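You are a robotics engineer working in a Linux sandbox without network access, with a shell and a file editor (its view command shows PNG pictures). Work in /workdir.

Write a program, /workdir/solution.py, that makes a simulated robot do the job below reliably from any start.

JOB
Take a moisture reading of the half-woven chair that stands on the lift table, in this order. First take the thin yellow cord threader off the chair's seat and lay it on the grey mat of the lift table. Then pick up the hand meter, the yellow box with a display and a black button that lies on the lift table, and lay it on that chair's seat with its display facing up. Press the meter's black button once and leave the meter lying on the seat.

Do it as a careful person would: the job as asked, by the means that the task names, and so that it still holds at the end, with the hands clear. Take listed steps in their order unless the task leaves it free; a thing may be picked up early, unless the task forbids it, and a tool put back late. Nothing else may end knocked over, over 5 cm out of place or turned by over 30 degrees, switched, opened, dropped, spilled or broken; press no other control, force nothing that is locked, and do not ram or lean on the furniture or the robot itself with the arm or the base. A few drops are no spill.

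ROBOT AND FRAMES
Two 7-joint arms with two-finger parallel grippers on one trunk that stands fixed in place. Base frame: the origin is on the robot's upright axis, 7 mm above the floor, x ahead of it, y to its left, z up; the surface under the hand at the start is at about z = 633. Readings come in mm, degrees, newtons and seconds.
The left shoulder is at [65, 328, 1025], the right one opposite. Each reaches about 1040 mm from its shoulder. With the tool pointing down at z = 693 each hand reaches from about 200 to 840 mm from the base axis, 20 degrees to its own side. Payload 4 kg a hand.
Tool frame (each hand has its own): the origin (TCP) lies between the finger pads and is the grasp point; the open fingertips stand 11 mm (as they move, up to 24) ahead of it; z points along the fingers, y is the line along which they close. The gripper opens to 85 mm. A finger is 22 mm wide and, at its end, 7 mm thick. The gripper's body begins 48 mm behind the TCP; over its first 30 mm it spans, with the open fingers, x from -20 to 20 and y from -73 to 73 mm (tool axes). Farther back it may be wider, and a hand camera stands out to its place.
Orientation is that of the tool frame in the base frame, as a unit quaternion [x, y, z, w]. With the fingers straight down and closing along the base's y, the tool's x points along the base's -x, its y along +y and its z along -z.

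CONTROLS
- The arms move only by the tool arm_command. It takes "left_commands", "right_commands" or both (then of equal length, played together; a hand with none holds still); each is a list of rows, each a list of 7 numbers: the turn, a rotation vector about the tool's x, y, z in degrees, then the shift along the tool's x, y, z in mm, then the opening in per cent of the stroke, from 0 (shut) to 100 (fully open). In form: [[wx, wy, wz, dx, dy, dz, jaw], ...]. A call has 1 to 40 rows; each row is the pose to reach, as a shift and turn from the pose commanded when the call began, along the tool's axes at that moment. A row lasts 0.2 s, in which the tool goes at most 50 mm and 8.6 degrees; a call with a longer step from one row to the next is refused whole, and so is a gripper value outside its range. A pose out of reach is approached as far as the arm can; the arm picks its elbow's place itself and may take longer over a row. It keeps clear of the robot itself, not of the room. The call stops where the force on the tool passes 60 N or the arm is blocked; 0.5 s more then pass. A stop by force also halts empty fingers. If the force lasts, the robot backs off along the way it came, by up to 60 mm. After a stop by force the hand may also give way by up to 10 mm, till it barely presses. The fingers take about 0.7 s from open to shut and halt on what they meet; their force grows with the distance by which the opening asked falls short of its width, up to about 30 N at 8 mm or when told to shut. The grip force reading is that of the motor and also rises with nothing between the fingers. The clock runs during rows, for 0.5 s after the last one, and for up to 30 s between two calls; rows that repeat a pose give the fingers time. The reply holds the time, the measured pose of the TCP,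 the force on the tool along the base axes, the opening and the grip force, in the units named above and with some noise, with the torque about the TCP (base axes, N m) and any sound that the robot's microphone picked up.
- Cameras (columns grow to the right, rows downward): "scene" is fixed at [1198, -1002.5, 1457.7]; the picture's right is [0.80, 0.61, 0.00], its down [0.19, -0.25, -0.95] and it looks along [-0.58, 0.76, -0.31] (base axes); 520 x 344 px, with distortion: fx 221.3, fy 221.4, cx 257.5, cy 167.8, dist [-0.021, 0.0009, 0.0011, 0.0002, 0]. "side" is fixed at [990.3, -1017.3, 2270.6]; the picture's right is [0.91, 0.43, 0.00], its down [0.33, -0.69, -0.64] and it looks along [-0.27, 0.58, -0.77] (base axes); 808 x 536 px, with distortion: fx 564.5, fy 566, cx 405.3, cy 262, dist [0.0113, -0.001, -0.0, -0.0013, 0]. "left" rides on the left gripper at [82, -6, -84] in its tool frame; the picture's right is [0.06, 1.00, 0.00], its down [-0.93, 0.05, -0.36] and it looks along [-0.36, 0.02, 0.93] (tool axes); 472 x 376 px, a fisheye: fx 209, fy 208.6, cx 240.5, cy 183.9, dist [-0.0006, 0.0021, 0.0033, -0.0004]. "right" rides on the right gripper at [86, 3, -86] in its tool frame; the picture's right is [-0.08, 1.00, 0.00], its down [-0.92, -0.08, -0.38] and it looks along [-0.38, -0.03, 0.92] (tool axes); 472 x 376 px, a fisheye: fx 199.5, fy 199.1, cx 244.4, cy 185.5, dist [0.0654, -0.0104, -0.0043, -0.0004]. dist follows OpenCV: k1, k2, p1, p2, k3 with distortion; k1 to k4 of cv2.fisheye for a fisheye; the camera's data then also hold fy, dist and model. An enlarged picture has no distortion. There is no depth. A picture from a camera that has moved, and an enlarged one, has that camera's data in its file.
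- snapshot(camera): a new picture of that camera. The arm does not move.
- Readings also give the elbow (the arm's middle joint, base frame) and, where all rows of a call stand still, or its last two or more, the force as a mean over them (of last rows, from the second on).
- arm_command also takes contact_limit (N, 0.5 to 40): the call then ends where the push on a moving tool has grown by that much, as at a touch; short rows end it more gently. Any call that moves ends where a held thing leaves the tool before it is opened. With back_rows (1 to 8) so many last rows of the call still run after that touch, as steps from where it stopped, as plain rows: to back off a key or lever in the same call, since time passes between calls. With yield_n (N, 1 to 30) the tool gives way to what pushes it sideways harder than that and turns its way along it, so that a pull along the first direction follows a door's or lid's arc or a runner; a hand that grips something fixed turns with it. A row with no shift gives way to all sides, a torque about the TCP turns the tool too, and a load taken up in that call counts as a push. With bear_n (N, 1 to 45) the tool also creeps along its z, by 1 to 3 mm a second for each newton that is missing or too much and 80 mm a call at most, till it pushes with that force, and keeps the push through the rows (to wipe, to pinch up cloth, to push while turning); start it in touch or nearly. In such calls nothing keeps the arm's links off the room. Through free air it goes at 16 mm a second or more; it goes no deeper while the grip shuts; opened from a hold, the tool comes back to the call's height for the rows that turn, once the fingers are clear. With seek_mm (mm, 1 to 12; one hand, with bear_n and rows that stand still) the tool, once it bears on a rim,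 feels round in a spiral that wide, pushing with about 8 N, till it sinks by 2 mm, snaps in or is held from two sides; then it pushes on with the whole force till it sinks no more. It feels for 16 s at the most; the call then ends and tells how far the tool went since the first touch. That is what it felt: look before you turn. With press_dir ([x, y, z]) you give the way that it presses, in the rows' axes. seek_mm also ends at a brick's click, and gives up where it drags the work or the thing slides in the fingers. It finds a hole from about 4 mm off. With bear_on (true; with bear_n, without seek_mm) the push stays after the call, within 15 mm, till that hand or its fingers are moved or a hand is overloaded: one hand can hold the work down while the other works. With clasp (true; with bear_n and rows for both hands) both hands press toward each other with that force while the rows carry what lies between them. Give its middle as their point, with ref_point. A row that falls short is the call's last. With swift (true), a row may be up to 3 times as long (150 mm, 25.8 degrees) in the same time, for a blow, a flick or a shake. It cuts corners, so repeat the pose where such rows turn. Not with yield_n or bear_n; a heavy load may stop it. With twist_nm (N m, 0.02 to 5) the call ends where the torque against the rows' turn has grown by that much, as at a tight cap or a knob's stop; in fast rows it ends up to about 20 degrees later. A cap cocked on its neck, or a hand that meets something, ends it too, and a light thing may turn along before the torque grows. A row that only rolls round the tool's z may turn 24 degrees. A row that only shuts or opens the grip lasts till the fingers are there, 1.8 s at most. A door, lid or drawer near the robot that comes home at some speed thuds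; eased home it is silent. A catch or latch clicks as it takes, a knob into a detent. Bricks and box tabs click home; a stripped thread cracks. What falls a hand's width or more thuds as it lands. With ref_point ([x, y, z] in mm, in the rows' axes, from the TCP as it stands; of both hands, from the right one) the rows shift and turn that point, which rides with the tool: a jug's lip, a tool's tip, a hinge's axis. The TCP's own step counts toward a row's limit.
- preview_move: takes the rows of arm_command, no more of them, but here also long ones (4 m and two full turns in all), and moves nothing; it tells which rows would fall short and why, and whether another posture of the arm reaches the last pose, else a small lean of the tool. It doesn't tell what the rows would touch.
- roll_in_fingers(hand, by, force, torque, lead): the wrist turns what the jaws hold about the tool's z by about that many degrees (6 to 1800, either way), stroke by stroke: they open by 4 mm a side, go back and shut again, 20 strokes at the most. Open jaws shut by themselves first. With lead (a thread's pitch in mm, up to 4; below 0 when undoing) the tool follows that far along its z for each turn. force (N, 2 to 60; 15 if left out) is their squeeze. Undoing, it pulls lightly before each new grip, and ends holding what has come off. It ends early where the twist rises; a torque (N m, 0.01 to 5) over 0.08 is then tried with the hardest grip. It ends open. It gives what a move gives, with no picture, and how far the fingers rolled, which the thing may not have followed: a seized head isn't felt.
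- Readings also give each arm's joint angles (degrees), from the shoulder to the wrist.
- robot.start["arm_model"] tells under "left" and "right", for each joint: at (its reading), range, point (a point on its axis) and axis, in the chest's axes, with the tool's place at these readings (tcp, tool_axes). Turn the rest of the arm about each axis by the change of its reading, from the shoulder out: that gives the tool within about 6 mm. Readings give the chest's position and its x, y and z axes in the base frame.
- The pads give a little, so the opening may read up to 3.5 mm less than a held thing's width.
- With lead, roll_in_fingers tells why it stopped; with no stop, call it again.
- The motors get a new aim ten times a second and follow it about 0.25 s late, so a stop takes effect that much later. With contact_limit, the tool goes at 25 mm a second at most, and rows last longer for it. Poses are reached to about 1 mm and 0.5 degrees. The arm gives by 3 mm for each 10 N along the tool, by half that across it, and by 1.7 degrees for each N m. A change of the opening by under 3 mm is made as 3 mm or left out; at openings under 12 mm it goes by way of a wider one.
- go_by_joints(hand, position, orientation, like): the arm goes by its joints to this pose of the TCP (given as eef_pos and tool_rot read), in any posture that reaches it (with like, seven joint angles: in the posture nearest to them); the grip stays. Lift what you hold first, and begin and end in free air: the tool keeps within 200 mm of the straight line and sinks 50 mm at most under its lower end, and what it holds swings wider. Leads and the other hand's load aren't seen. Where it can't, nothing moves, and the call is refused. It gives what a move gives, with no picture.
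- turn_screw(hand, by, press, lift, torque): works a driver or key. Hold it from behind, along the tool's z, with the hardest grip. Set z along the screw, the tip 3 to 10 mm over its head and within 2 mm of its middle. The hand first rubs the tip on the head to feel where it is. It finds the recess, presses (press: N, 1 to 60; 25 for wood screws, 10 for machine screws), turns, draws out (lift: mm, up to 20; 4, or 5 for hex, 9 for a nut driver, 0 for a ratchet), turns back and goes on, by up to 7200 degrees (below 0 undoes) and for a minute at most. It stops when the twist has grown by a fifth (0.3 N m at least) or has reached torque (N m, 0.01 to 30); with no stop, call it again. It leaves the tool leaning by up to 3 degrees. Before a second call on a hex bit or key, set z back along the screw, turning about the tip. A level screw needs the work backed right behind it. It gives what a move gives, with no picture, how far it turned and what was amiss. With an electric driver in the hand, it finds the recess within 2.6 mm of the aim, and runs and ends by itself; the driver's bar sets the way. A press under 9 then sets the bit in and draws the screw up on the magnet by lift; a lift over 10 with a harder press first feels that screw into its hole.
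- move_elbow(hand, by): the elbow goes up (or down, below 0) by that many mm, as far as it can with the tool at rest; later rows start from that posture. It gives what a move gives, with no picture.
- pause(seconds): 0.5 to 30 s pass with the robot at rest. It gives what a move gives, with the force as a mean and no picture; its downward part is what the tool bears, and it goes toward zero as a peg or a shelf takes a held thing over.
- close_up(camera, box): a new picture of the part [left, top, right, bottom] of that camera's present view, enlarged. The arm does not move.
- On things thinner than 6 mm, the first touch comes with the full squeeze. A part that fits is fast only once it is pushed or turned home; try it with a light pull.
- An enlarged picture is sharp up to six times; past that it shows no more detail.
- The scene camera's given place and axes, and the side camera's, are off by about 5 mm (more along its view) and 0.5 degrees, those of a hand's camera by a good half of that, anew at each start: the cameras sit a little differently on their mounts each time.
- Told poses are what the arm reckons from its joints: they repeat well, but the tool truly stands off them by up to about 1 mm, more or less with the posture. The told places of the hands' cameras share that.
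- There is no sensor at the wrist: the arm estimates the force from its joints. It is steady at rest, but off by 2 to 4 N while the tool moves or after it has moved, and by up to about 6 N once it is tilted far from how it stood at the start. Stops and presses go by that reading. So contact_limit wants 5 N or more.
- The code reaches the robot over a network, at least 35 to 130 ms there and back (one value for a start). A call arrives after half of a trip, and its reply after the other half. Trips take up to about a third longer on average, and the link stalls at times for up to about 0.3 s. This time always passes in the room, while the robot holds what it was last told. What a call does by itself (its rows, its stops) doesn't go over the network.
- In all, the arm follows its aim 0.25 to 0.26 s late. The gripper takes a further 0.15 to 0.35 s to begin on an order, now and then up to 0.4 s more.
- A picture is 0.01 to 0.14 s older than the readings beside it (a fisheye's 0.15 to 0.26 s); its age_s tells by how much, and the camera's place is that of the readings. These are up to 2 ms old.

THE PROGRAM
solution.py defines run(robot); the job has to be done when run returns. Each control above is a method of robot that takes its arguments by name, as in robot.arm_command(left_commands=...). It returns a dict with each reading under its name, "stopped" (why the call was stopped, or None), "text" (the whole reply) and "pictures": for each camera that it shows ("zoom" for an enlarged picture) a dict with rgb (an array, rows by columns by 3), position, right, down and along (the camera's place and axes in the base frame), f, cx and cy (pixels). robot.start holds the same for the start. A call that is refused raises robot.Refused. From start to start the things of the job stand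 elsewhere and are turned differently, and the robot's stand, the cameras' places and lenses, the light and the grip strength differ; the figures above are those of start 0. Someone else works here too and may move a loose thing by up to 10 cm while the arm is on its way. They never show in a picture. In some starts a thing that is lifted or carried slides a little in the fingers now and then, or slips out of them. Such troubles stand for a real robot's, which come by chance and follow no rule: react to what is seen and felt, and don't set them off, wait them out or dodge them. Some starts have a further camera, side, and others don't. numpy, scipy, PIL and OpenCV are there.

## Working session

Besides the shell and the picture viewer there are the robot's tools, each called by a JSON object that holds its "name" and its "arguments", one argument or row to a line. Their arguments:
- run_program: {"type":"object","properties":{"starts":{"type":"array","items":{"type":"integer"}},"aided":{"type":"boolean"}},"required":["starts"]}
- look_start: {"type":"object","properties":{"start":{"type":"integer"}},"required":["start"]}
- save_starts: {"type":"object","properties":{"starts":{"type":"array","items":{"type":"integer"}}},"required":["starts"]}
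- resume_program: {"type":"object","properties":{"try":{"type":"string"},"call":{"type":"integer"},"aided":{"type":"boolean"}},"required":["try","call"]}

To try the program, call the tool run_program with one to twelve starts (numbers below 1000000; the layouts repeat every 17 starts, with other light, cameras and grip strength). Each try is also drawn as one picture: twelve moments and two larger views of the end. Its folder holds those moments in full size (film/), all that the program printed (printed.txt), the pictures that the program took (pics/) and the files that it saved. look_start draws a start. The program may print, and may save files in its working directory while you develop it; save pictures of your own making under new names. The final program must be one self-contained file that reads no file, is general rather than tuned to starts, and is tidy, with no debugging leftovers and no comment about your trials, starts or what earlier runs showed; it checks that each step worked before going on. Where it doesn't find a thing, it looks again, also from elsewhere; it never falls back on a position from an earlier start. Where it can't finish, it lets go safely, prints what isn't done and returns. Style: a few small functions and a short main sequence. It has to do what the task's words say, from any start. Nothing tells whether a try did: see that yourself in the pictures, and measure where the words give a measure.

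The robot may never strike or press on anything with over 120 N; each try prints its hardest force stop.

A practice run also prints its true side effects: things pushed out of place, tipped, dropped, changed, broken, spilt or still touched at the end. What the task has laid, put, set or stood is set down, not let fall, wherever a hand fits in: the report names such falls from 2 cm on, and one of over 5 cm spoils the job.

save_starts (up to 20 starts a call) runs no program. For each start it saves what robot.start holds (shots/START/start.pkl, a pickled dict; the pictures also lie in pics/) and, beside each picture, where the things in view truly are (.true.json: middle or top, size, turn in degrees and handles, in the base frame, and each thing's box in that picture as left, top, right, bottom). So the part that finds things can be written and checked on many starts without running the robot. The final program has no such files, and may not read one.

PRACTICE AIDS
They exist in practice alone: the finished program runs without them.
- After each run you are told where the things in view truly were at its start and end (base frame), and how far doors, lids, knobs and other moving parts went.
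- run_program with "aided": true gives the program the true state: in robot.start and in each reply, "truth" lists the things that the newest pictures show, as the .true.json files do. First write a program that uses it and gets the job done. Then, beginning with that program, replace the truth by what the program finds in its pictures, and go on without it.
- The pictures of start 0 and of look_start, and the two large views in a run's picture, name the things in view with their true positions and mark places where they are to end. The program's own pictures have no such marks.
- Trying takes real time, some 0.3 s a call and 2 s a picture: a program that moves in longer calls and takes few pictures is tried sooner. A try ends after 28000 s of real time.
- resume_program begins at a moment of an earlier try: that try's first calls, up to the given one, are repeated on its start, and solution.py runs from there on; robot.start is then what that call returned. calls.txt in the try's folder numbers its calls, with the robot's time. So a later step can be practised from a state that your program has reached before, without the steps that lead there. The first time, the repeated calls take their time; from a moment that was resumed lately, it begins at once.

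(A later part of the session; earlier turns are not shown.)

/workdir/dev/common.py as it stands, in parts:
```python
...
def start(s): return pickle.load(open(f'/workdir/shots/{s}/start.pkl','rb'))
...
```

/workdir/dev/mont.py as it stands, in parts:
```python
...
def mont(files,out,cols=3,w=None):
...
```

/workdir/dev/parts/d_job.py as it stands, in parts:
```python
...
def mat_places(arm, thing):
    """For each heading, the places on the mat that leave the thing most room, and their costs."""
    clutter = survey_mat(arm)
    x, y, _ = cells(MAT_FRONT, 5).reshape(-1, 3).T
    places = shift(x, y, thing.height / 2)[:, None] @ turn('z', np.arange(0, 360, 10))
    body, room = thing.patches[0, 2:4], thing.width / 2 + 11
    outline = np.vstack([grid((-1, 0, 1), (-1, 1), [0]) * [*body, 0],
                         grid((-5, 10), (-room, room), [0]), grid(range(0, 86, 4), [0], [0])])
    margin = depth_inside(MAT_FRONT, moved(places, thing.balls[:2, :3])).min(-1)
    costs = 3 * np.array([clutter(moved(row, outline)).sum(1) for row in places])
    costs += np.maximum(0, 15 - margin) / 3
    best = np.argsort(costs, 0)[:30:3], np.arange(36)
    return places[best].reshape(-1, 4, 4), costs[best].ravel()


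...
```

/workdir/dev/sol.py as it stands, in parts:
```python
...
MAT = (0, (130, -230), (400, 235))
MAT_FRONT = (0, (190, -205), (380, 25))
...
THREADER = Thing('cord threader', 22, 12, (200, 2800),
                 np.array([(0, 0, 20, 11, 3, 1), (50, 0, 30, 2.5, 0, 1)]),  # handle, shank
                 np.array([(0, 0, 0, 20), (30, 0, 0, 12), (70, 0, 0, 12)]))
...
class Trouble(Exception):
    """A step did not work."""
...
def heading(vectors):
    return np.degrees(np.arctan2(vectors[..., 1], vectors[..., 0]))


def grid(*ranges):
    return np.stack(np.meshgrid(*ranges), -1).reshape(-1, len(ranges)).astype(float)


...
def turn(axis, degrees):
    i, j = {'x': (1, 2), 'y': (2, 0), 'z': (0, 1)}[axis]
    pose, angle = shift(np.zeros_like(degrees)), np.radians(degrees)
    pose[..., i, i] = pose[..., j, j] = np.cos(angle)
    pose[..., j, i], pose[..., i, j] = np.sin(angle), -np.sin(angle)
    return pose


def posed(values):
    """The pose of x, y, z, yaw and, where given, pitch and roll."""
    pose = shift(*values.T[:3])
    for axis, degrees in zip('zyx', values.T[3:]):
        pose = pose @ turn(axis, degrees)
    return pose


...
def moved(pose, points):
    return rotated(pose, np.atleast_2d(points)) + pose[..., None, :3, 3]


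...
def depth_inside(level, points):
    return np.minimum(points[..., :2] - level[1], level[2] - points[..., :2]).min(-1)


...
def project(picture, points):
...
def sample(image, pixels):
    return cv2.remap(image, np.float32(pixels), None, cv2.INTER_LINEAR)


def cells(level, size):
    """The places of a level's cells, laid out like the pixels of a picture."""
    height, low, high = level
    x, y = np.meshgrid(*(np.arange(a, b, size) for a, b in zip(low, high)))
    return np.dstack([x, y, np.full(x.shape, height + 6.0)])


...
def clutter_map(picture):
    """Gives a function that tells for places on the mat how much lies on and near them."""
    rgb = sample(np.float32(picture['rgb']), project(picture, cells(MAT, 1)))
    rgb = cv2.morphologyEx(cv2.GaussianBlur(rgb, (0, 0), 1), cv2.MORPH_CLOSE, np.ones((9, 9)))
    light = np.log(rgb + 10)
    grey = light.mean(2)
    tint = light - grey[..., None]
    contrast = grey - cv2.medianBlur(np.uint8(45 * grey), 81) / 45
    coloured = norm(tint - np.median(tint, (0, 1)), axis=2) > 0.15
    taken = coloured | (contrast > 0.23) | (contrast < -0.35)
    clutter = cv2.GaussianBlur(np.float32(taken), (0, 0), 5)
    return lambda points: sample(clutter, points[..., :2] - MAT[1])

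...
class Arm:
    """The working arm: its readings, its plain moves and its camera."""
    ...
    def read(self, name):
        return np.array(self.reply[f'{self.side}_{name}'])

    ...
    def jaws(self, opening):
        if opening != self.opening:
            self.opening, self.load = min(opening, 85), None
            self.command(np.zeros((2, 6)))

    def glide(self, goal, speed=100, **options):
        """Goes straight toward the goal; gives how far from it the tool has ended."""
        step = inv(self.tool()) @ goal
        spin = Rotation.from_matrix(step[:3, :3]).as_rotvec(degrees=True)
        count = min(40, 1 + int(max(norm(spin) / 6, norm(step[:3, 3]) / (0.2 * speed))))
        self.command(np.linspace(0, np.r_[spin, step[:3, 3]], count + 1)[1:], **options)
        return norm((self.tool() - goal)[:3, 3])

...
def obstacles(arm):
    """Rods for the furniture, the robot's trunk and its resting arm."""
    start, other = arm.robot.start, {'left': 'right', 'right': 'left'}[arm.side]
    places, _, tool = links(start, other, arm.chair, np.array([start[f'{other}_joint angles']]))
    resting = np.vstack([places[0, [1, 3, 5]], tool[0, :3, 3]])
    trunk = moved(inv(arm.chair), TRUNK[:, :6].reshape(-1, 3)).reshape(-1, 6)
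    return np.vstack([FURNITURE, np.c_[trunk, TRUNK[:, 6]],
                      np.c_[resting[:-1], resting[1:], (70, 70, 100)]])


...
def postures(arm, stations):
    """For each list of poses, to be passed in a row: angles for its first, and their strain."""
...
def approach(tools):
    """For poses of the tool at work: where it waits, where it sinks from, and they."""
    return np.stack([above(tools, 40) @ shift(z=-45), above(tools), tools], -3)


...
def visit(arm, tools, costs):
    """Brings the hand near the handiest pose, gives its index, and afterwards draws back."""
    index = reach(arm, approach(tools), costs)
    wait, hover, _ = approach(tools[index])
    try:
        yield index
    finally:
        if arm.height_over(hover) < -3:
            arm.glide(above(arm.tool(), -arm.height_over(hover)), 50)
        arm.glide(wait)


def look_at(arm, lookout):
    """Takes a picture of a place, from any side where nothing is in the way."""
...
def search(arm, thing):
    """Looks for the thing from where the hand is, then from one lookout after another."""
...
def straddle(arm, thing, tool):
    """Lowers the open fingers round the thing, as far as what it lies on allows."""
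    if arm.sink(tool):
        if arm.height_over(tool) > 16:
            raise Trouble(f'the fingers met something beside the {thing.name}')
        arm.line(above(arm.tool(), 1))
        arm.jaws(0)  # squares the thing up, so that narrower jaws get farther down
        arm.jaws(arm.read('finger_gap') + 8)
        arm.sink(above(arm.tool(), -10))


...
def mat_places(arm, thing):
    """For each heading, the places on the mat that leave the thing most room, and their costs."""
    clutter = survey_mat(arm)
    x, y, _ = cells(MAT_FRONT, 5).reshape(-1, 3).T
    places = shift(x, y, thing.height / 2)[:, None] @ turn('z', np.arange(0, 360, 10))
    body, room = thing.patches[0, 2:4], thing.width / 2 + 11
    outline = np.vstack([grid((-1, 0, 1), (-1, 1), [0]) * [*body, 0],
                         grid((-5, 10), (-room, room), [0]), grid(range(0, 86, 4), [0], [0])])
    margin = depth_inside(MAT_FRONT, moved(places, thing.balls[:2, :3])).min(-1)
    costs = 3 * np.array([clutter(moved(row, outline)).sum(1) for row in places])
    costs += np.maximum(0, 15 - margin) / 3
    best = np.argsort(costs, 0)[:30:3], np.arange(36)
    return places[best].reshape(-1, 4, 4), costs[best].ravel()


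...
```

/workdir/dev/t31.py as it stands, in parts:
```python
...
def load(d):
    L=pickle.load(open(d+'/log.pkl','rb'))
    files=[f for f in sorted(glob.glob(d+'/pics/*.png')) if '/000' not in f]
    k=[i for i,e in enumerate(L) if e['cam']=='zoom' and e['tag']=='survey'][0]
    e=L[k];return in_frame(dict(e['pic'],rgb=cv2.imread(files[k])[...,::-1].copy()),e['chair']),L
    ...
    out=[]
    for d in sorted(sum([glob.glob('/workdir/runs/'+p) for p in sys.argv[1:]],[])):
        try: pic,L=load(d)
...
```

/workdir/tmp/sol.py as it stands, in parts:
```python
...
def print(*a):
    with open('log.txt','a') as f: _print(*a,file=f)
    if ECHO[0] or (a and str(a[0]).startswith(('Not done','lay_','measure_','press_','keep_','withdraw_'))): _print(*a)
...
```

View /workdir/tmp/m.png

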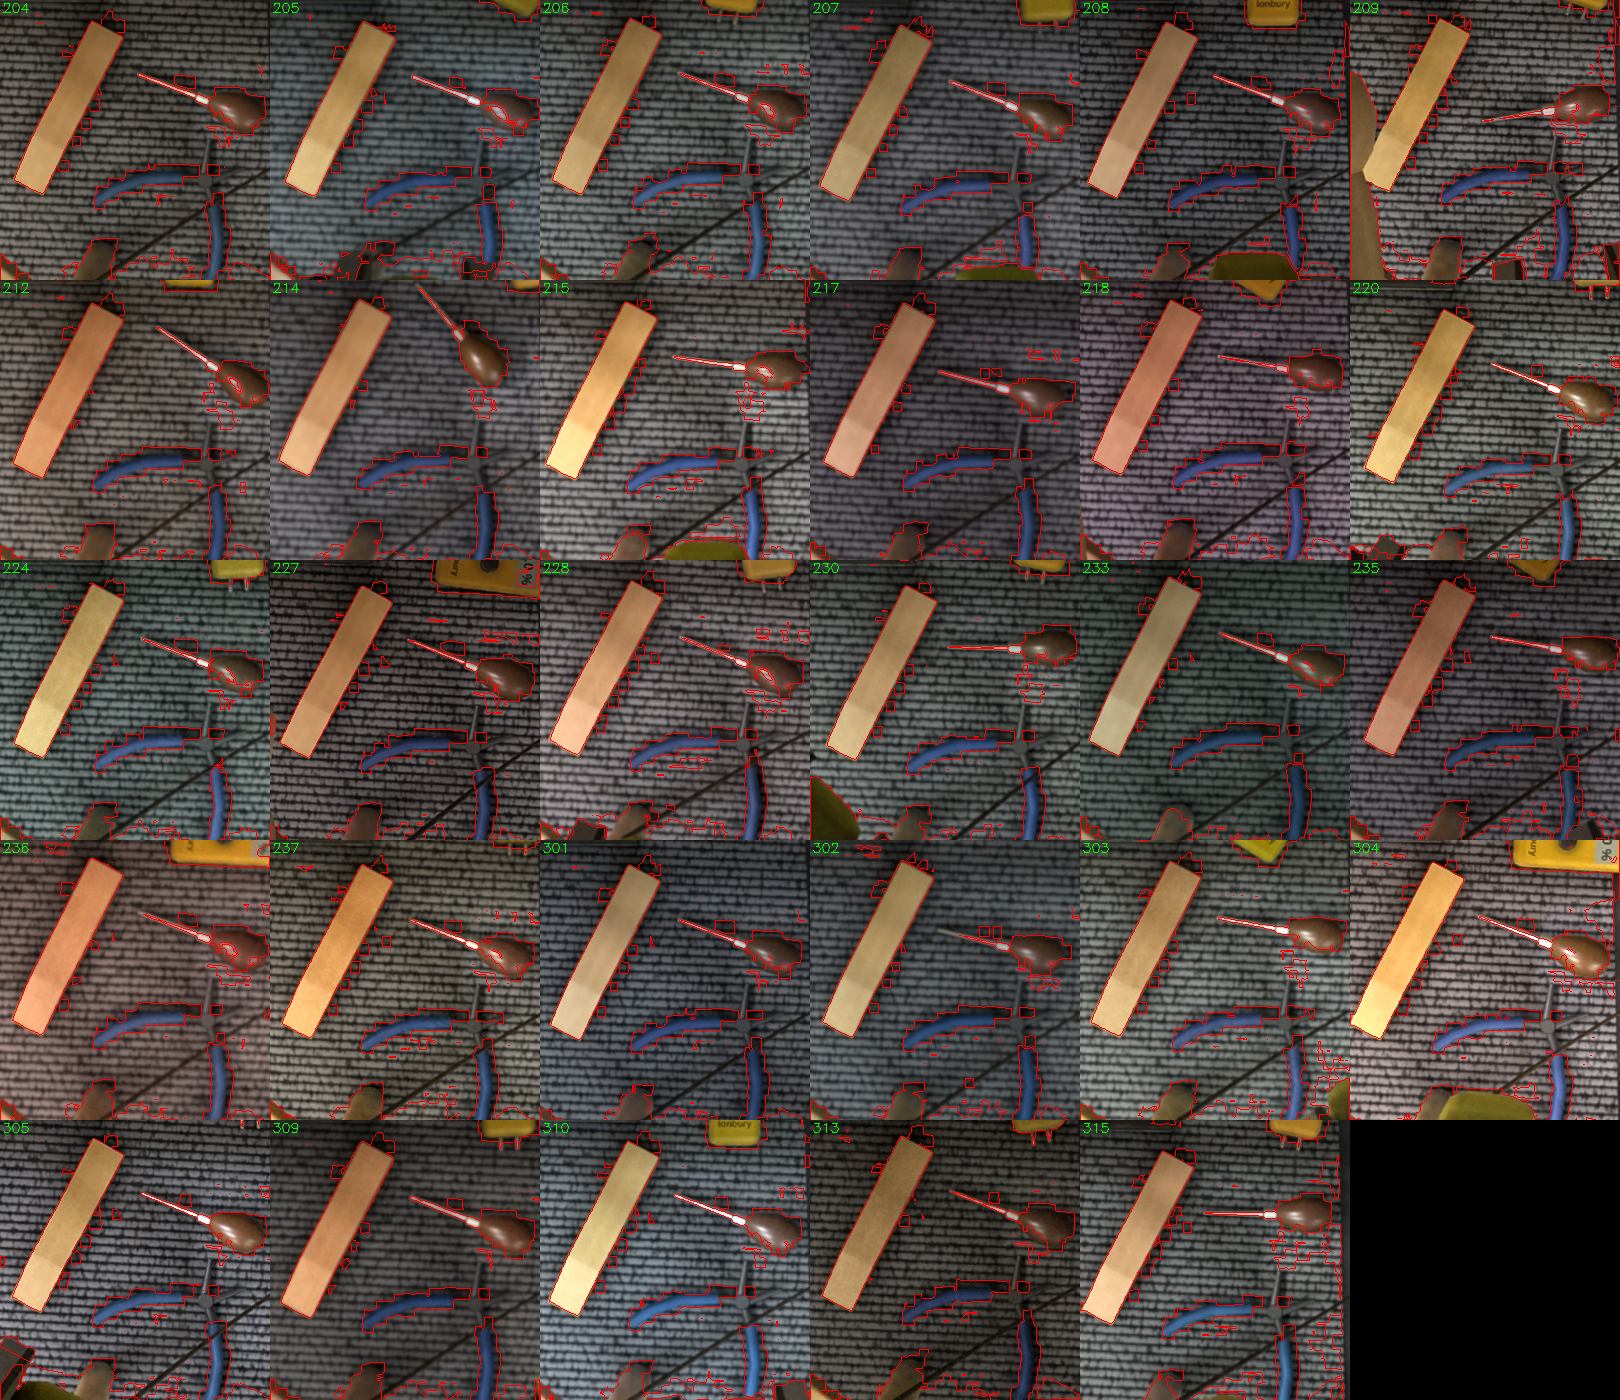

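```bash
cd /workdir/dev && cat t19.py; echo ------; cat t18.py; ls ../shots | head -60 | tr '\n' ' '; nproc; grep -n "t=7[0-9]\|t=8[0-2]" ../runs/016_start304/log.txt | cut -c1-200
```

```text
import fake,numpy as np,common as cm,sys,time
from numpy.linalg import inv
np.set_printoptions(suppress=True,precision=1,linewidth=200)
S=fake.load('/workdir/tmp/fin.py')
class R: pass
G=S.grid((0, 180), range(-10, 61, 10),(-45, -36, -30, -15, 0, 15, 30, 36, 45), (0, 12, 17)).astype(int)
for s,side in ((0,'right'),(1,'right'),(3,'left')):
  r=R();r.start=cm.start(s);o,yaw=cm.chair_frame(s)
  arm=S.Arm(r,side,S.posed(np.r_[o,yaw]))
  got={}
  S.pick=lambda a,t,p,g,c:got.update(g=g,c=c)
  for xy in ((-96,117),(-106,125),(-150,60),(-110,20),(-150,100),(-180,60),(-10,125)):
    out=[]
    for a in (11,-15,40):
        pose=S.posed(np.r_[xy,446,a]);S.search=lambda a,t:pose
        S.take_threader(arm)
        q,st=S.postures(arm,S.approach(pose@got['g']))
        tot=st+got['c'];out.append(f"{np.isfinite(tot).sum():3d}/{st[tot.argmin()]:.1f} {G[tot.argmin()]}")
    print(s,xy,' '.join(out))
------
import fake,numpy as np,common as cm,sys,time
from numpy.linalg import inv
np.set_printoptions(suppress=True,precision=1,linewidth=200)
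S=fake.load('/workdir/tmp/fin.py')
class R: pass
for s,side in ((7,'right'),(1,'right'),(15,'right'),(3,'left')):
  r=R();r.start=cm.start(s);o,yaw=cm.chair_frame(s)
  arm=S.Arm(r,side,S.posed(np.r_[o,yaw]))
  got={}
  S.search=lambda a,t:None
  S.pick=lambda a,t,p,g,c:got.update(g=g,c=c)
  t=time.process_time();S.take_meter(arm);print(s,'usable grips',np.isfinite(got['c']).sum(),len(got['c']),round(time.process_time()-t,1))
  for xy in ((260,121),(245,135),(260,60),(290,200),(380,200),(400,150),(330,0)):
    out=[]
    for a in range(0,360,45):
        q,st=S.postures(arm,S.approach(S.posed(np.r_[xy,13,a])@got['g']))
        tot=st+got['c'];out.append(f"{np.isfinite(tot).sum():2d}/{st[tot.argmin()]:.1f}")
    print('  ',xy,' '.join(out))
0 1 10 105 11 116 12 122 13 14 15 16 17 18 19 2 20 21 22 23 24 25 26 27 28 29 3 30 31 32 33 34 35 36 37 38 39 4 40 41 42 43 44 45 46 48 5 54 6 65 7 71 8 82 88 9 99 2
40:46 t=71.6 cpu=0.0 go_by p=[336.9  92.3 222.1] z=[-33.  11. -94.] gap=22.8 F=[-1.1  1.7  0.6] q=[103 -45 130 102  23  38  32] 3.0 
41:47 t=75.3 cpu=0.0 go_by p=[299.    6.7 106.4] z=[-60.  -9. -79.] gap=22.8 F=[-1.7  1.3  0.4] q=[ 96 -67 130 109  20  29  88] 4.0 
42:48 t=77.0 cpu=0.0 arm_c p=[272.    3.2  58.3] z=[-60. -10. -79.] gap=22.8 F=[-2.1  2.6  1. ] q=[101 -72 133 108  22  23  86]  
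43:49 t=80.6 cpu=0.0 arm_c p=[272.6   3.2  36. ] z=[-60.  -9. -79.] gap=22.8 F=[-2.9  2.3  2.3] q=[102 -75 135 107  24  21  87]  stopped in row 15 (right hand): the force on the tool changed by as muc
44:50 t=82.0 cpu=0.0 arm_c p=[272.5   3.1  36. ] z=[-60.  -9. -79.] gap=42.2 F=[-2.7  2.6  1.3] q=[102 -75 135 107  24  21  87]  
```

```bash
cd /workdir/dev && cp -r parts parts_v4 && python3 - <<'E'
p='parts/b_see.py';s=open(p).read()
old=s[s.index("    taken = coloured"):s.index("    return lambda points: sample(clutter")]
new='''    odd = np.uint8(coloured | (contrast > 0.23) | (contrast < -0.35))
    _, blobs = cv2.connectedComponents(cv2.dilate(odd, np.ones((5, 5))))
    taken = (blobs > 0) & (np.bincount(blobs.ravel())[blobs] > 400)
    clutter = cv2.GaussianBlur(np.float32(taken), (0, 0), 4.5)
'''
open(p,'w').write(s.replace(old,new))
p='parts/d_job.py';s=open(p).read()
old="""    outline = np.vstack([grid((-1, 0, 1), (-1, 1), [0]) * [*body, 0],
                         grid((-5, 10), (-room, room), [0]), grid(range(0, 86, 4), [0], [0])])
"""
new="""    footprint = np.vstack([grid(np.linspace(-1, 1, 6), (-1, 0, 1), [0]) * [*body, 0],
                           grid((-5, 10), (-room, room), [0]), grid(range(25, 86, 6), [0], [0])])
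"""
assert old in s
s=s.replace(old,new).replace("moved(row, outline)","moved(row, footprint)")
open(p,'w').write(s)
E
./build.sh final /workdir/dev/sol.py
cat > t32.py <<'E'
import sys,glob,re,json
from t31 import *
import common as cm
class R: pass
out=[]
for d in sorted(sum([glob.glob('/workdir/runs/'+p) for p in sys.argv[1:]],[])):
    try: pic,L=load(d)
    except Exception as e: continue
    n=int(d.split('start')[1]);r=R();r.start=cm.start(n%17)
    k=[i for i,e in enumerate(L) if e['cam']=='zoom' and e['tag']=='survey'][0]
    held=[e for e in L[:k] if 'fit' in e][-1]
    side=L[0]['cam'];arm=Arm(r,side,L[k]['chair'])
    line=[l for l in open(d+'/log.txt') if l.startswith(f"{L[k]['n']-2} t=")][0]
    q=np.array(re.search(r'q=\[(.*?)\]',line).group(1).split(),float)
    arm.reply=dict(r.start);arm.reply[side+'_joint angles']=q
    arm.grip=inv(posed(held['fit'][:4]))@held['tool']
    sol.survey_mat=lambda a:clutter_map(pic)
    places,costs=mat_places(arm,THREADER)
    flat = turn('x', -np.degrees(np.arctan(arm.grip[2, 1] / arm.grip[1, 1])))
    _,st=postures(arm,approach(places@flat@arm.grip));i=(st+costs).argmin()
    print(n,places[i][:2,3],heading(places[i][:3,0]).round(),'cost %.1f strain %.1f  least cost %.1f'%(costs[i],st[i],costs.min()),np.isfinite(st).sum())
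    rgb=sample(np.float32(pic['rgb']),project(pic,cells(MAT,1)))[...,::-1]
    a=np.clip(rgb*1.3,0,255);a[...,2]=np.maximum(a[...,2],clutter_map(pic)(cells(MAT,1))*200);a=np.uint8(a).copy()
    qq=moved(places[i],np.array([(-20,-11,0),(20,-11,0),(20,0,0),(85,0,0),(20,0,0),(20,11,0),(-20,11,0)]))[:,:2]-MAT[1]
    cv2.polylines(a,[np.int32(qq)],True,(0,255,0),1)
    a=a[20:300][::-1].copy();cv2.putText(a,str(n),(2,12),0,.45,(0,255,0),1);out.append(a)
mont.mont(out,'/workdir/tmp/m.png',6)
E
python3 t32.py '014*' '015*' '016*'
```

```text
204 [255. -70.] 90.0 cost 0.5 strain 5.2  least cost 0.0 49
205 [250. -70.] 80.0 cost 0.6 strain 2.5  least cost 0.0 54
206 [250. -65.] 80.0 cost 0.5 strain 1.2  least cost 0.0 39
207 [260. -75.] 90.0 cost 0.4 strain 6.6  least cost 0.0 81
208 [240. -70.] 80.0 cost 0.3 strain 4.8  least cost 0.0 55
209 [280. -10.] 40.0 cost 0.0 strain 2.6  least cost 0.0 125
212 [245. -70.] 50.0 cost 0.1 strain 5.2  least cost 0.0 75
214 [265. -60.] 80.0 cost 0.0 strain 1.3  least cost 0.0 55
215 [245. -70.] 80.0 cost 0.6 strain 3.0  least cost 0.0 57
217 [335.  10.] 0.0 cost 0.0 strain 4.7  least cost 0.0 55
218 [245. -70.] 80.0 cost 0.3 strain 3.7  least cost 0.0 70
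220 [260. -75.] 90.0 cost 0.3 strain 2.0  least cost 0.0 59
224 [250. -70.] 80.0 cost 0.4 strain 3.9  least cost 0.0 66
227 [255. -55.] 80.0 cost 1.5 strain 1.0  least cost 0.0 35
228 [260. -70.] 90.0 cost 0.1 strain 2.1  least cost 0.0 77
230 [260. -75.] 90.0 cost 0.5 strain 2.1  least cost 0.0 56
233 [245. -70.] 80.0 cost 0.2 strain 5.5  least cost 0.0 41
235 [260. -70.] 90.0 cost 0.2 strain 6.4  least cost 0.0 71
236 [260. -40.] 80.0 cost 0.6 strain 0.8  least cost 0.0 36
237 [260. -70.] 90.0 cost 0.3 strain 1.7  least cost 0.0 67
301 [255. -70.] 90.0 cost 0.3 strain 4.9  least cost 0.0 41
302 [255. -55.] 70.0 cost 0.1 strain 4.7  least cost 0.0 72
303 [255. -70.] 90.0 cost 0.2 strain 5.9  least cost 0.0 72
304 [250. -45.] 80.0 cost 2.1 strain 2.0  least cost 0.0 48
305 [260. -65.] 90.0 cost 0.2 strain 2.5  least cost 0.0 59
309 [260. -70.] 90.0 cost 0.3 strain 6.3  least cost 0.0 75
310 [255. -70.] 90.0 cost 0.4 strain 5.0  least cost 0.0 49
313 [255. -55.] 80.0 cost 0.8 strain 0.6  least cost 0.0 49
315 [245. -80.] 90.0 cost 0.8 strain 1.7  least cost 0.0 76
```

View /workdir/tmp/m.png

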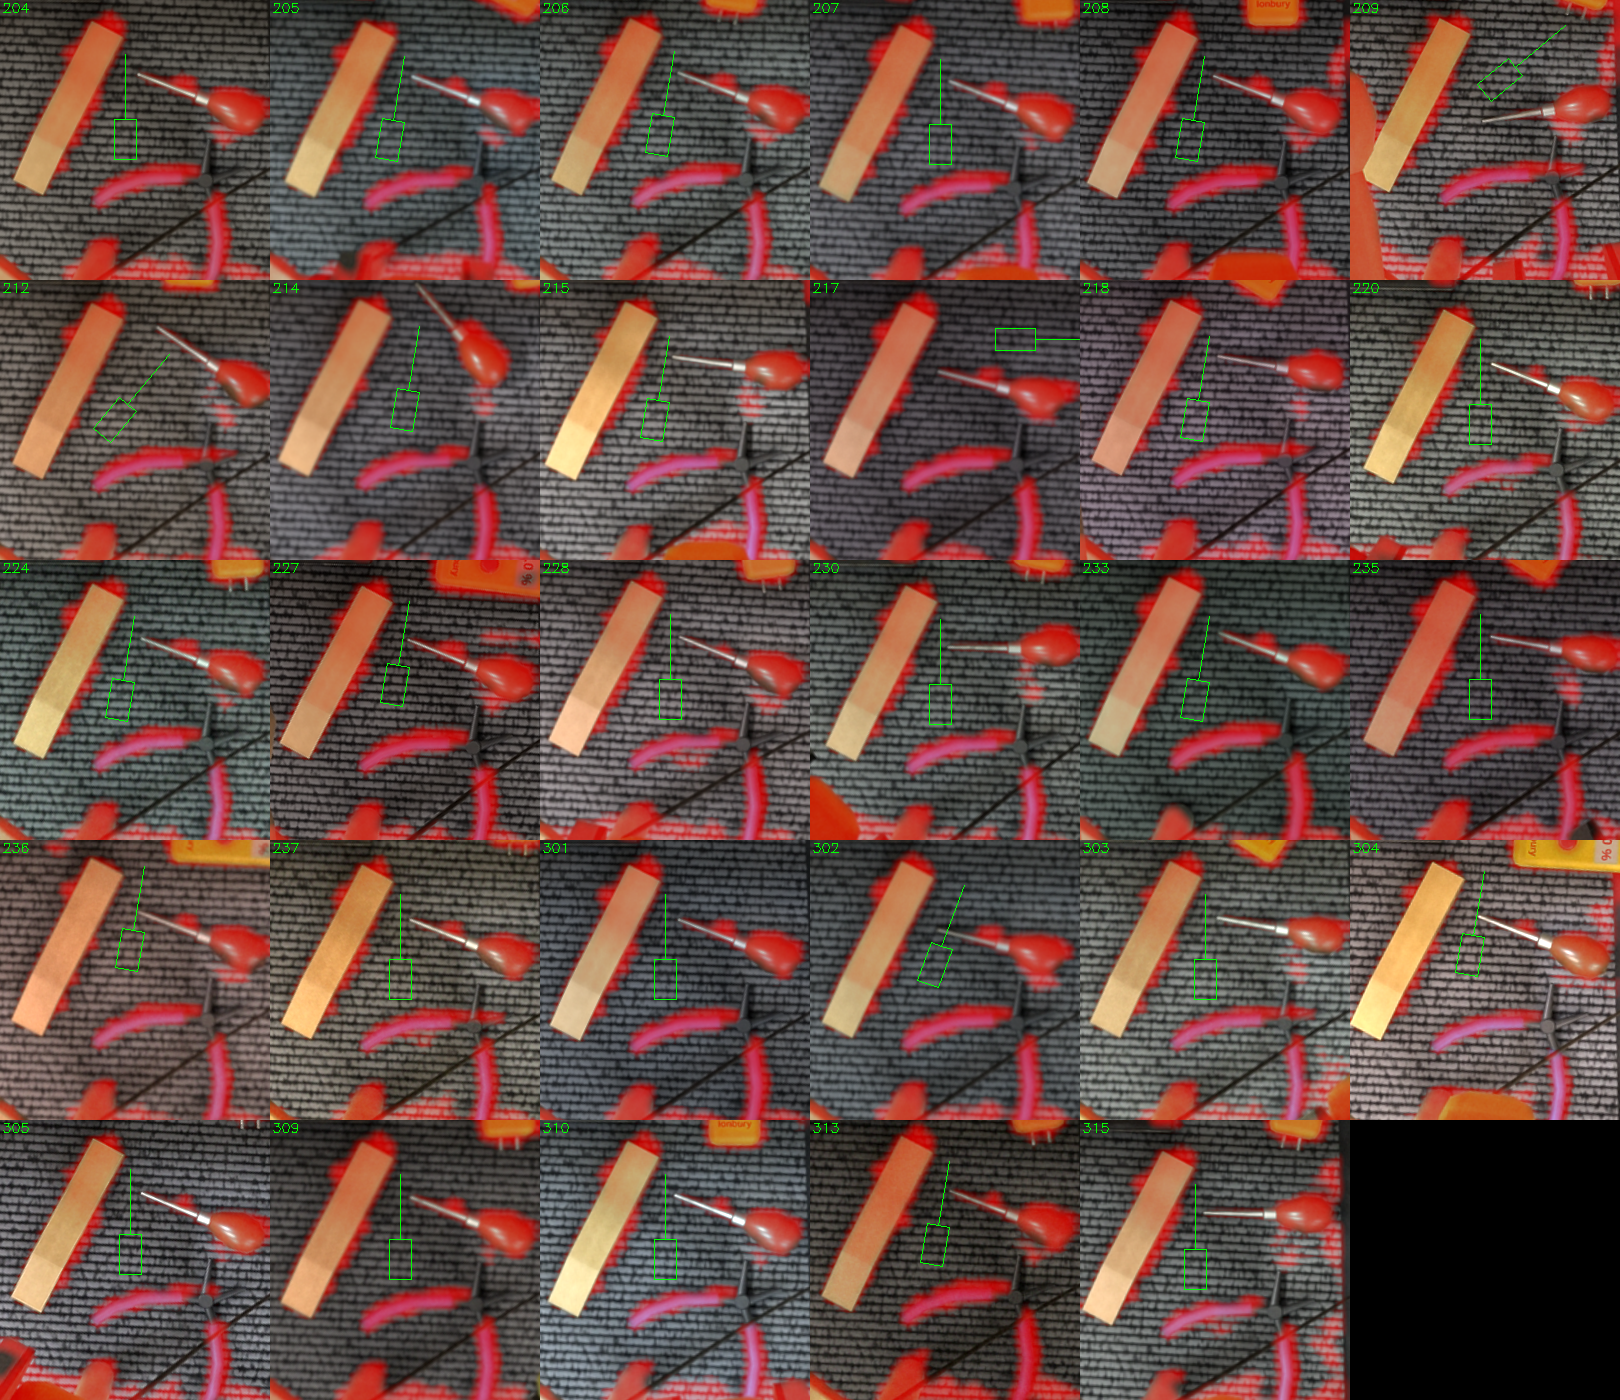

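```bash
cd /workdir/dev && python3 - <<'E'
p='parts/d_job.py';s=open(p).read()
old="""    margin = depth_inside(MAT_FRONT, moved(places, thing.balls[:2, :3])).min(-1)
"""
new="""    *bulk, tip = np.moveaxis(moved(places, thing.balls[:, :3]), -2, 0)
    margin = np.minimum(depth_inside(MAT_FRONT, np.array(bulk)).min(0), depth_inside(MAT, tip))
"""
assert old in s
open(p,'w').write(s.replace(old,new))
import glob,pickle,re,numpy as np,cv2,mont
d='../runs/016_start315'
L=pickle.load(open(d+'/log.pkl','rb'));files=[f for f in sorted(glob.glob(d+'/pics/*.png')) if '/000' not in f]
mont.mont([cv2.resize(cv2.imread(f),(400,400)) for e,f in zip(L,files) if 20<e['n']<49 and e['cam']=='zoom'],'/workdir/tmp/m.png',3)
for d in sorted(glob.glob('../runs/01[456]*')):
    ls=[l for l in open(d+'/log.txt') if ' arm_c p=[-' in l or ' arm_c p=[ -' in l]
    o=[]
    for l in ls:
        p=np.array(re.search(r'p=\[(.*?)\]',l).group(1).split(),float)
        if p[2]<482: o.append('%.1f/%s'%(p[2],re.search(r'gap=(\S+)',l).group(1))+('T' if 'stopped' in l else ''))
    f=[l for l in open(d+'/log.txt') if 'fit cord threader zoom' in l and ' 446.' in l][-1]
    print(d[-3:],re.search(r'z=\[(.*?)\]',ls[0]).group(1),' '.join(f.split()[4:10]),' '.join(o))
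E
```

```text
204 -69.  46. -55. [-96.5 118.4 446. 10.6] 0.90 [78 464.4/50.0 463.5/20.8
205 -58.  49. -65. [-95.7 117.4 446. 11. ] 0.90 467.2/50.3T 467.5/50.3 468.7/23.1 467.5/31.3 466.4/31.3T 467.8/23.5
206 -45.  46. -76. [-97.9 118. 446. 11.6] 1.06 [76 469.3/49.5T 470.3/49.5 470.9/25.2 469.8/34.0 468.6/33.5T 468.8/26.0
207 -69.  52. -51. [-96.2 119.7 446. 10. ] 1.00 466.0/49.7T 466.3/49.7 469.9/24.1 467.2/32.9 465.1/32.9T 464.9/23.1
208 -69.  46. -55. [-96.6 114.8 446. 10.8] 0.90 [80 464.6/49.7T 465.4/49.7 469.2/25.2 468.5/32.8 464.3/32.8T 465.4/22.9
209 -58.  49. -65. [-97.9 122.5 446. 11. ] 0.90 467.8/50.1T 467.8/50.1 470.0/20.8 468.3/28.9 466.8/28.9T 466.9/20.8
212 -68.  52. -52. [-95.6 119. 446. 10.2] 0.92 [69 466.2/50.4T 465.9/50.4 469.6/23.1 466.6/30.9 465.0/31.3T 465.1/22.9
214 -46.  46. -76. [-92.5 118.7 446. 11.3] 0.96 [78 468.7/49.9T 468.9/49.9 470.1/23.5 468.8/31.2 468.3/31.2T 468.1/24.7
215 -58.  49. -65. [-92.6 110.7 446. 11. ] 0.91 467.8/50.4T 468.8/50.4 473.0/22.4 472.4/30.4 467.0/30.4T 467.3/21.6
217 -68.  48. -55. [-96.5 115.5 446. 10.5] 0.90 [82 465.0/50.4T 465.7/50.4 469.2/22.0 469.4/29.5 464.6/29.5T 466.0/20.5
218 -74.  37. -56. [-94.7 118.9 446. 10.7] 0.90 [82 467.3/49.6T 467.7/49.6 467.9/24.0 467.8/32.9 466.1/32.4T 466.0/24.4
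220 -57.  50. -65. [-93.3 116.8 446. 10.3] 0.91 [82 468.3/50.0T 468.3/50.0 470.2/23.9 468.8/31.7 467.3/31.7T 468.5/23.6
224 -75.  37. -56. [-97.4 115.2 446. 10.4] 0.94 [59 467.4/50.0T 468.0/49.7 469.4/24.8 468.2/33.2 466.1/33.2T 467.1/24.5
227 -45.  48. -76. [-92.3 121.7 446. 10.5] 0.93 [77 468.6/50.3T 468.7/50.3 469.9/22.4 468.7/30.4 468.3/30.4T 468.4/21.9
228 -45.  47. -76. [-94.6 124.4 446. 9.8] 1.01 [62 467.7/50.8T 467.8/50.8 469.2/27.3 468.2/35.6 467.1/35.6T 467.5/26.7
230 -58.  49. -65. [-90.9 119.3 446. 11.2] 0.99 [75 467.7/50.4T 467.8/50.4 469.0/24.5 468.0/32.8 467.2/32.8T 467.3/24.1
233 -69.  51. -51. [-87. 119.6 446. 10.7] 0.90 [77 466.1/50.0T 466.5/50.0 467.8/21.2 466.9/29.2 464.7/28.7T 464.8/20.4
235 -69.  51. -51. [-91.5 113.2 446. 10.9] 0.91 [78 465.8/50.5T 465.9/50.5 468.1/21.3 466.2/29.7 464.7/29.7T 464.5/20.8
236 -46.  46. -76. [-91. 117.9 446. 11.4] 0.99 [72 469.0/50.8T 469.7/50.8 469.8/22.3 469.8/29.9 468.1/29.9T 468.5/22.3
237 -57.  51. -64. [-89.5 121.3 446. 10.3] 0.94 [46 
237 -58.  50. -65. [-92.8 119.5 446. 10.5] 0.93 [63 467.7/50.0T 467.9/50.0 469.5/24.0 468.2/32.0 467.0/32.0T 467.8/24.0
301 -69.  46. -55. [-96.8 113.6 446. 11. ] 0.90 464.7/50.4T 464.7/50.4 467.5/20.3 465.5/28.5 464.4/28.5T 464.6/20.3
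302 -69.  52. -51. [-93.4 116.4 446. 10.7] 0.90 [78 466.3/50.4T 466.9/50.4 469.1/23.6 466.9/31.1 465.0/31.1T 466.3/22.9
303 -69.  51. -51. [-91.9 114.7 446. 11.2] 0.91 [62 466.1/50.4T 466.2/50.4 467.1/20.3 466.0/28.9 465.0/28.9T 465.7/20.8
304 -45.  46. -76. [-95.3 117. 446. 11. ] 1.04 469.0/50.3T 469.6/50.3 473.5/24.1 473.1/32.3 468.5/32.3T 470.3/23.1
305 -57.  51. -64. [-92.1 119. 446. 10.6] 0.95 [76 467.8/49.9T 468.0/49.9 470.4/24.4 468.5/32.8 467.1/32.8T 468.5/23.5
309 -68.  52. -51. [-96.3 116.5 446. 10.1] 1.00 [76 465.7/50.4T 466.0/50.0 469.1/24.8 466.1/32.4 464.8/32.4T 466.0/24.8
310 -69.  47. -55. [-96.9 117.8 446. 10.4] 0.91 [65 465.0/49.9T 465.4/49.9 470.1/23.2 470.1/30.7 464.7/30.7T 465.8/22.9
313 -45.  46. -76. [-97. 117.2 446. 11.7] 1.00 [72 469.0/50.8T 469.7/50.8 471.0/25.6 469.9/33.2 468.6/33.2T 468.9/26.5
315 -58.  49. -65. [-96.5 117.8 446. -3.3] 0.90 [73 468.0/50.4T 468.0/50.4 475.1/0.0 474.9/8.0 475.5/8.0T 475.7/0.0 466.6/50.4 468.8/27.2
```

View /workdir/tmp/m.png

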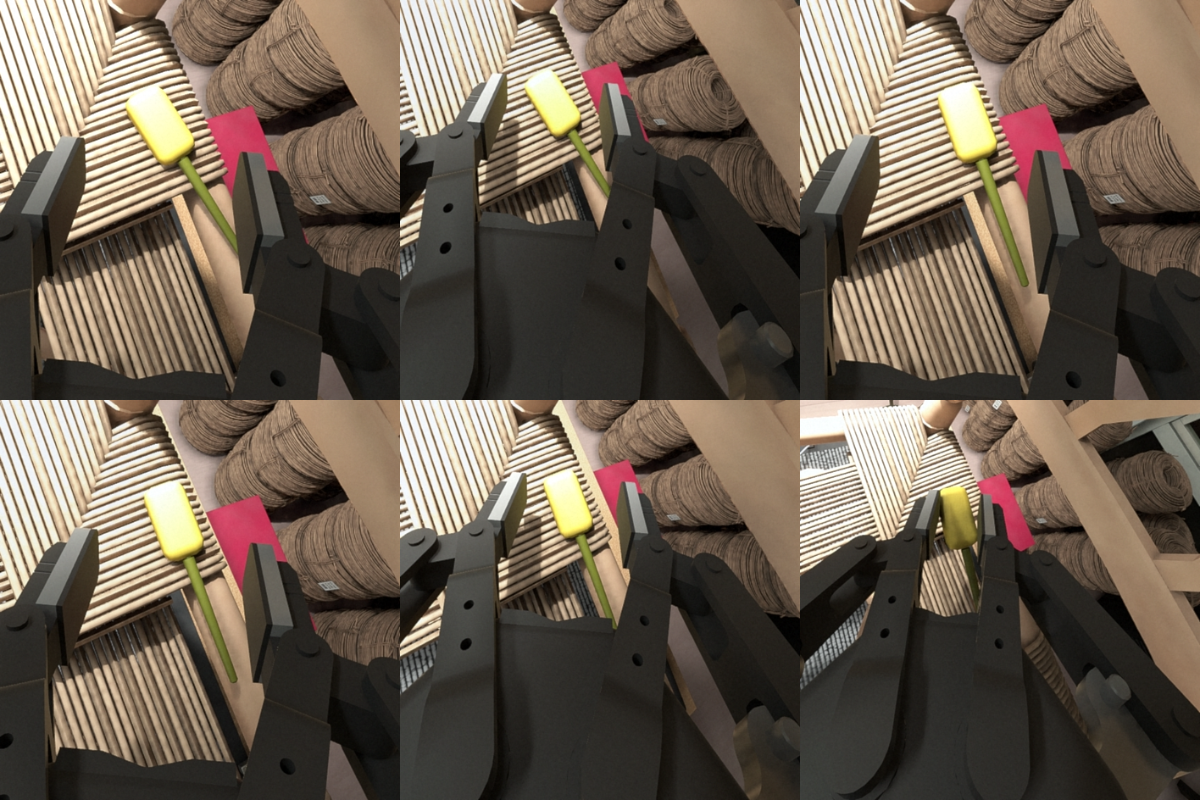

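```bash
cd /workdir/dev && python3 - <<'E'
p='parts/d_job.py';s=open(p).read()
old="""        arm.jaws(arm.read('finger_gap') + 8)
"""
new="""        if arm.read('finger_gap') < thing.width / 2:
            raise Trouble(f'the fingers have missed the {thing.name}')
        arm.jaws(arm.read('finger_gap') + 8)
"""
assert old in s
open(p,'w').write(s.replace(old,new))
p='parts/c_arm.py';s=open(p).read()
old="""        arm.glide(wait)
"""
new="""        arm.glide(wait)
        if arm.load and arm.reply['stopped']:  # a slip has ended the move early
            arm.glide(wait)
"""
assert s.count(old)==1
s=s.replace(old,new).rstrip('\n')+'\n'
open(p,'w').write(s)
E
./build.sh final /workdir/dev/sol.py; python3 t32.py '01[46]_start217' '016_start304'; python3 -m pyflakes sol.py 2>&1 | head; awk 'length>100' sol.py; grep -n -B3 "^# ------" sol.py | head -50; ./build.sh dev
```

```text
217 [285.  10.] 0.0 cost 0.2 strain 4.7  least cost 0.0 51
304 [250. -45.] 80.0 cost 2.1 strain 2.0  least cost 0.0 48
python3.13: No module named pyflakes
73-    """A step did not work."""
74-
75-
76:# ---------------------------------------------------------------- geometry
--
148-    return pool[marks.argmax()], marks.max()
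149-
150-
151:# ---------------------------------------------------------------- pictures
--
309-    clutter = cv2.GaussianBlur(np.float32(taken), (0, 0), 4.5)
310-    return lambda points: sample(clutter, points[..., :2] - MAT[1])
311-
312:# ---------------------------------------------------------------- the arm
--
413-        return in_frame(reply['pictures']['zoom'], self.chair)
414-
415-
416:# ---------------------------------------------------------------- planning
--
558-    return arm.snapshot()
559-
560-
561:# ---------------------------------------------------------------- looking
--
618-    return pictures
619-
620-
621:# ---------------------------------------------------------------- handling
--
747-    pick(arm, METER, pose, grips, costs + (pitch / 35) ** 2 + np.abs(along) / 8)
748-
749-
750:# ---------------------------------------------------------------- the job
```

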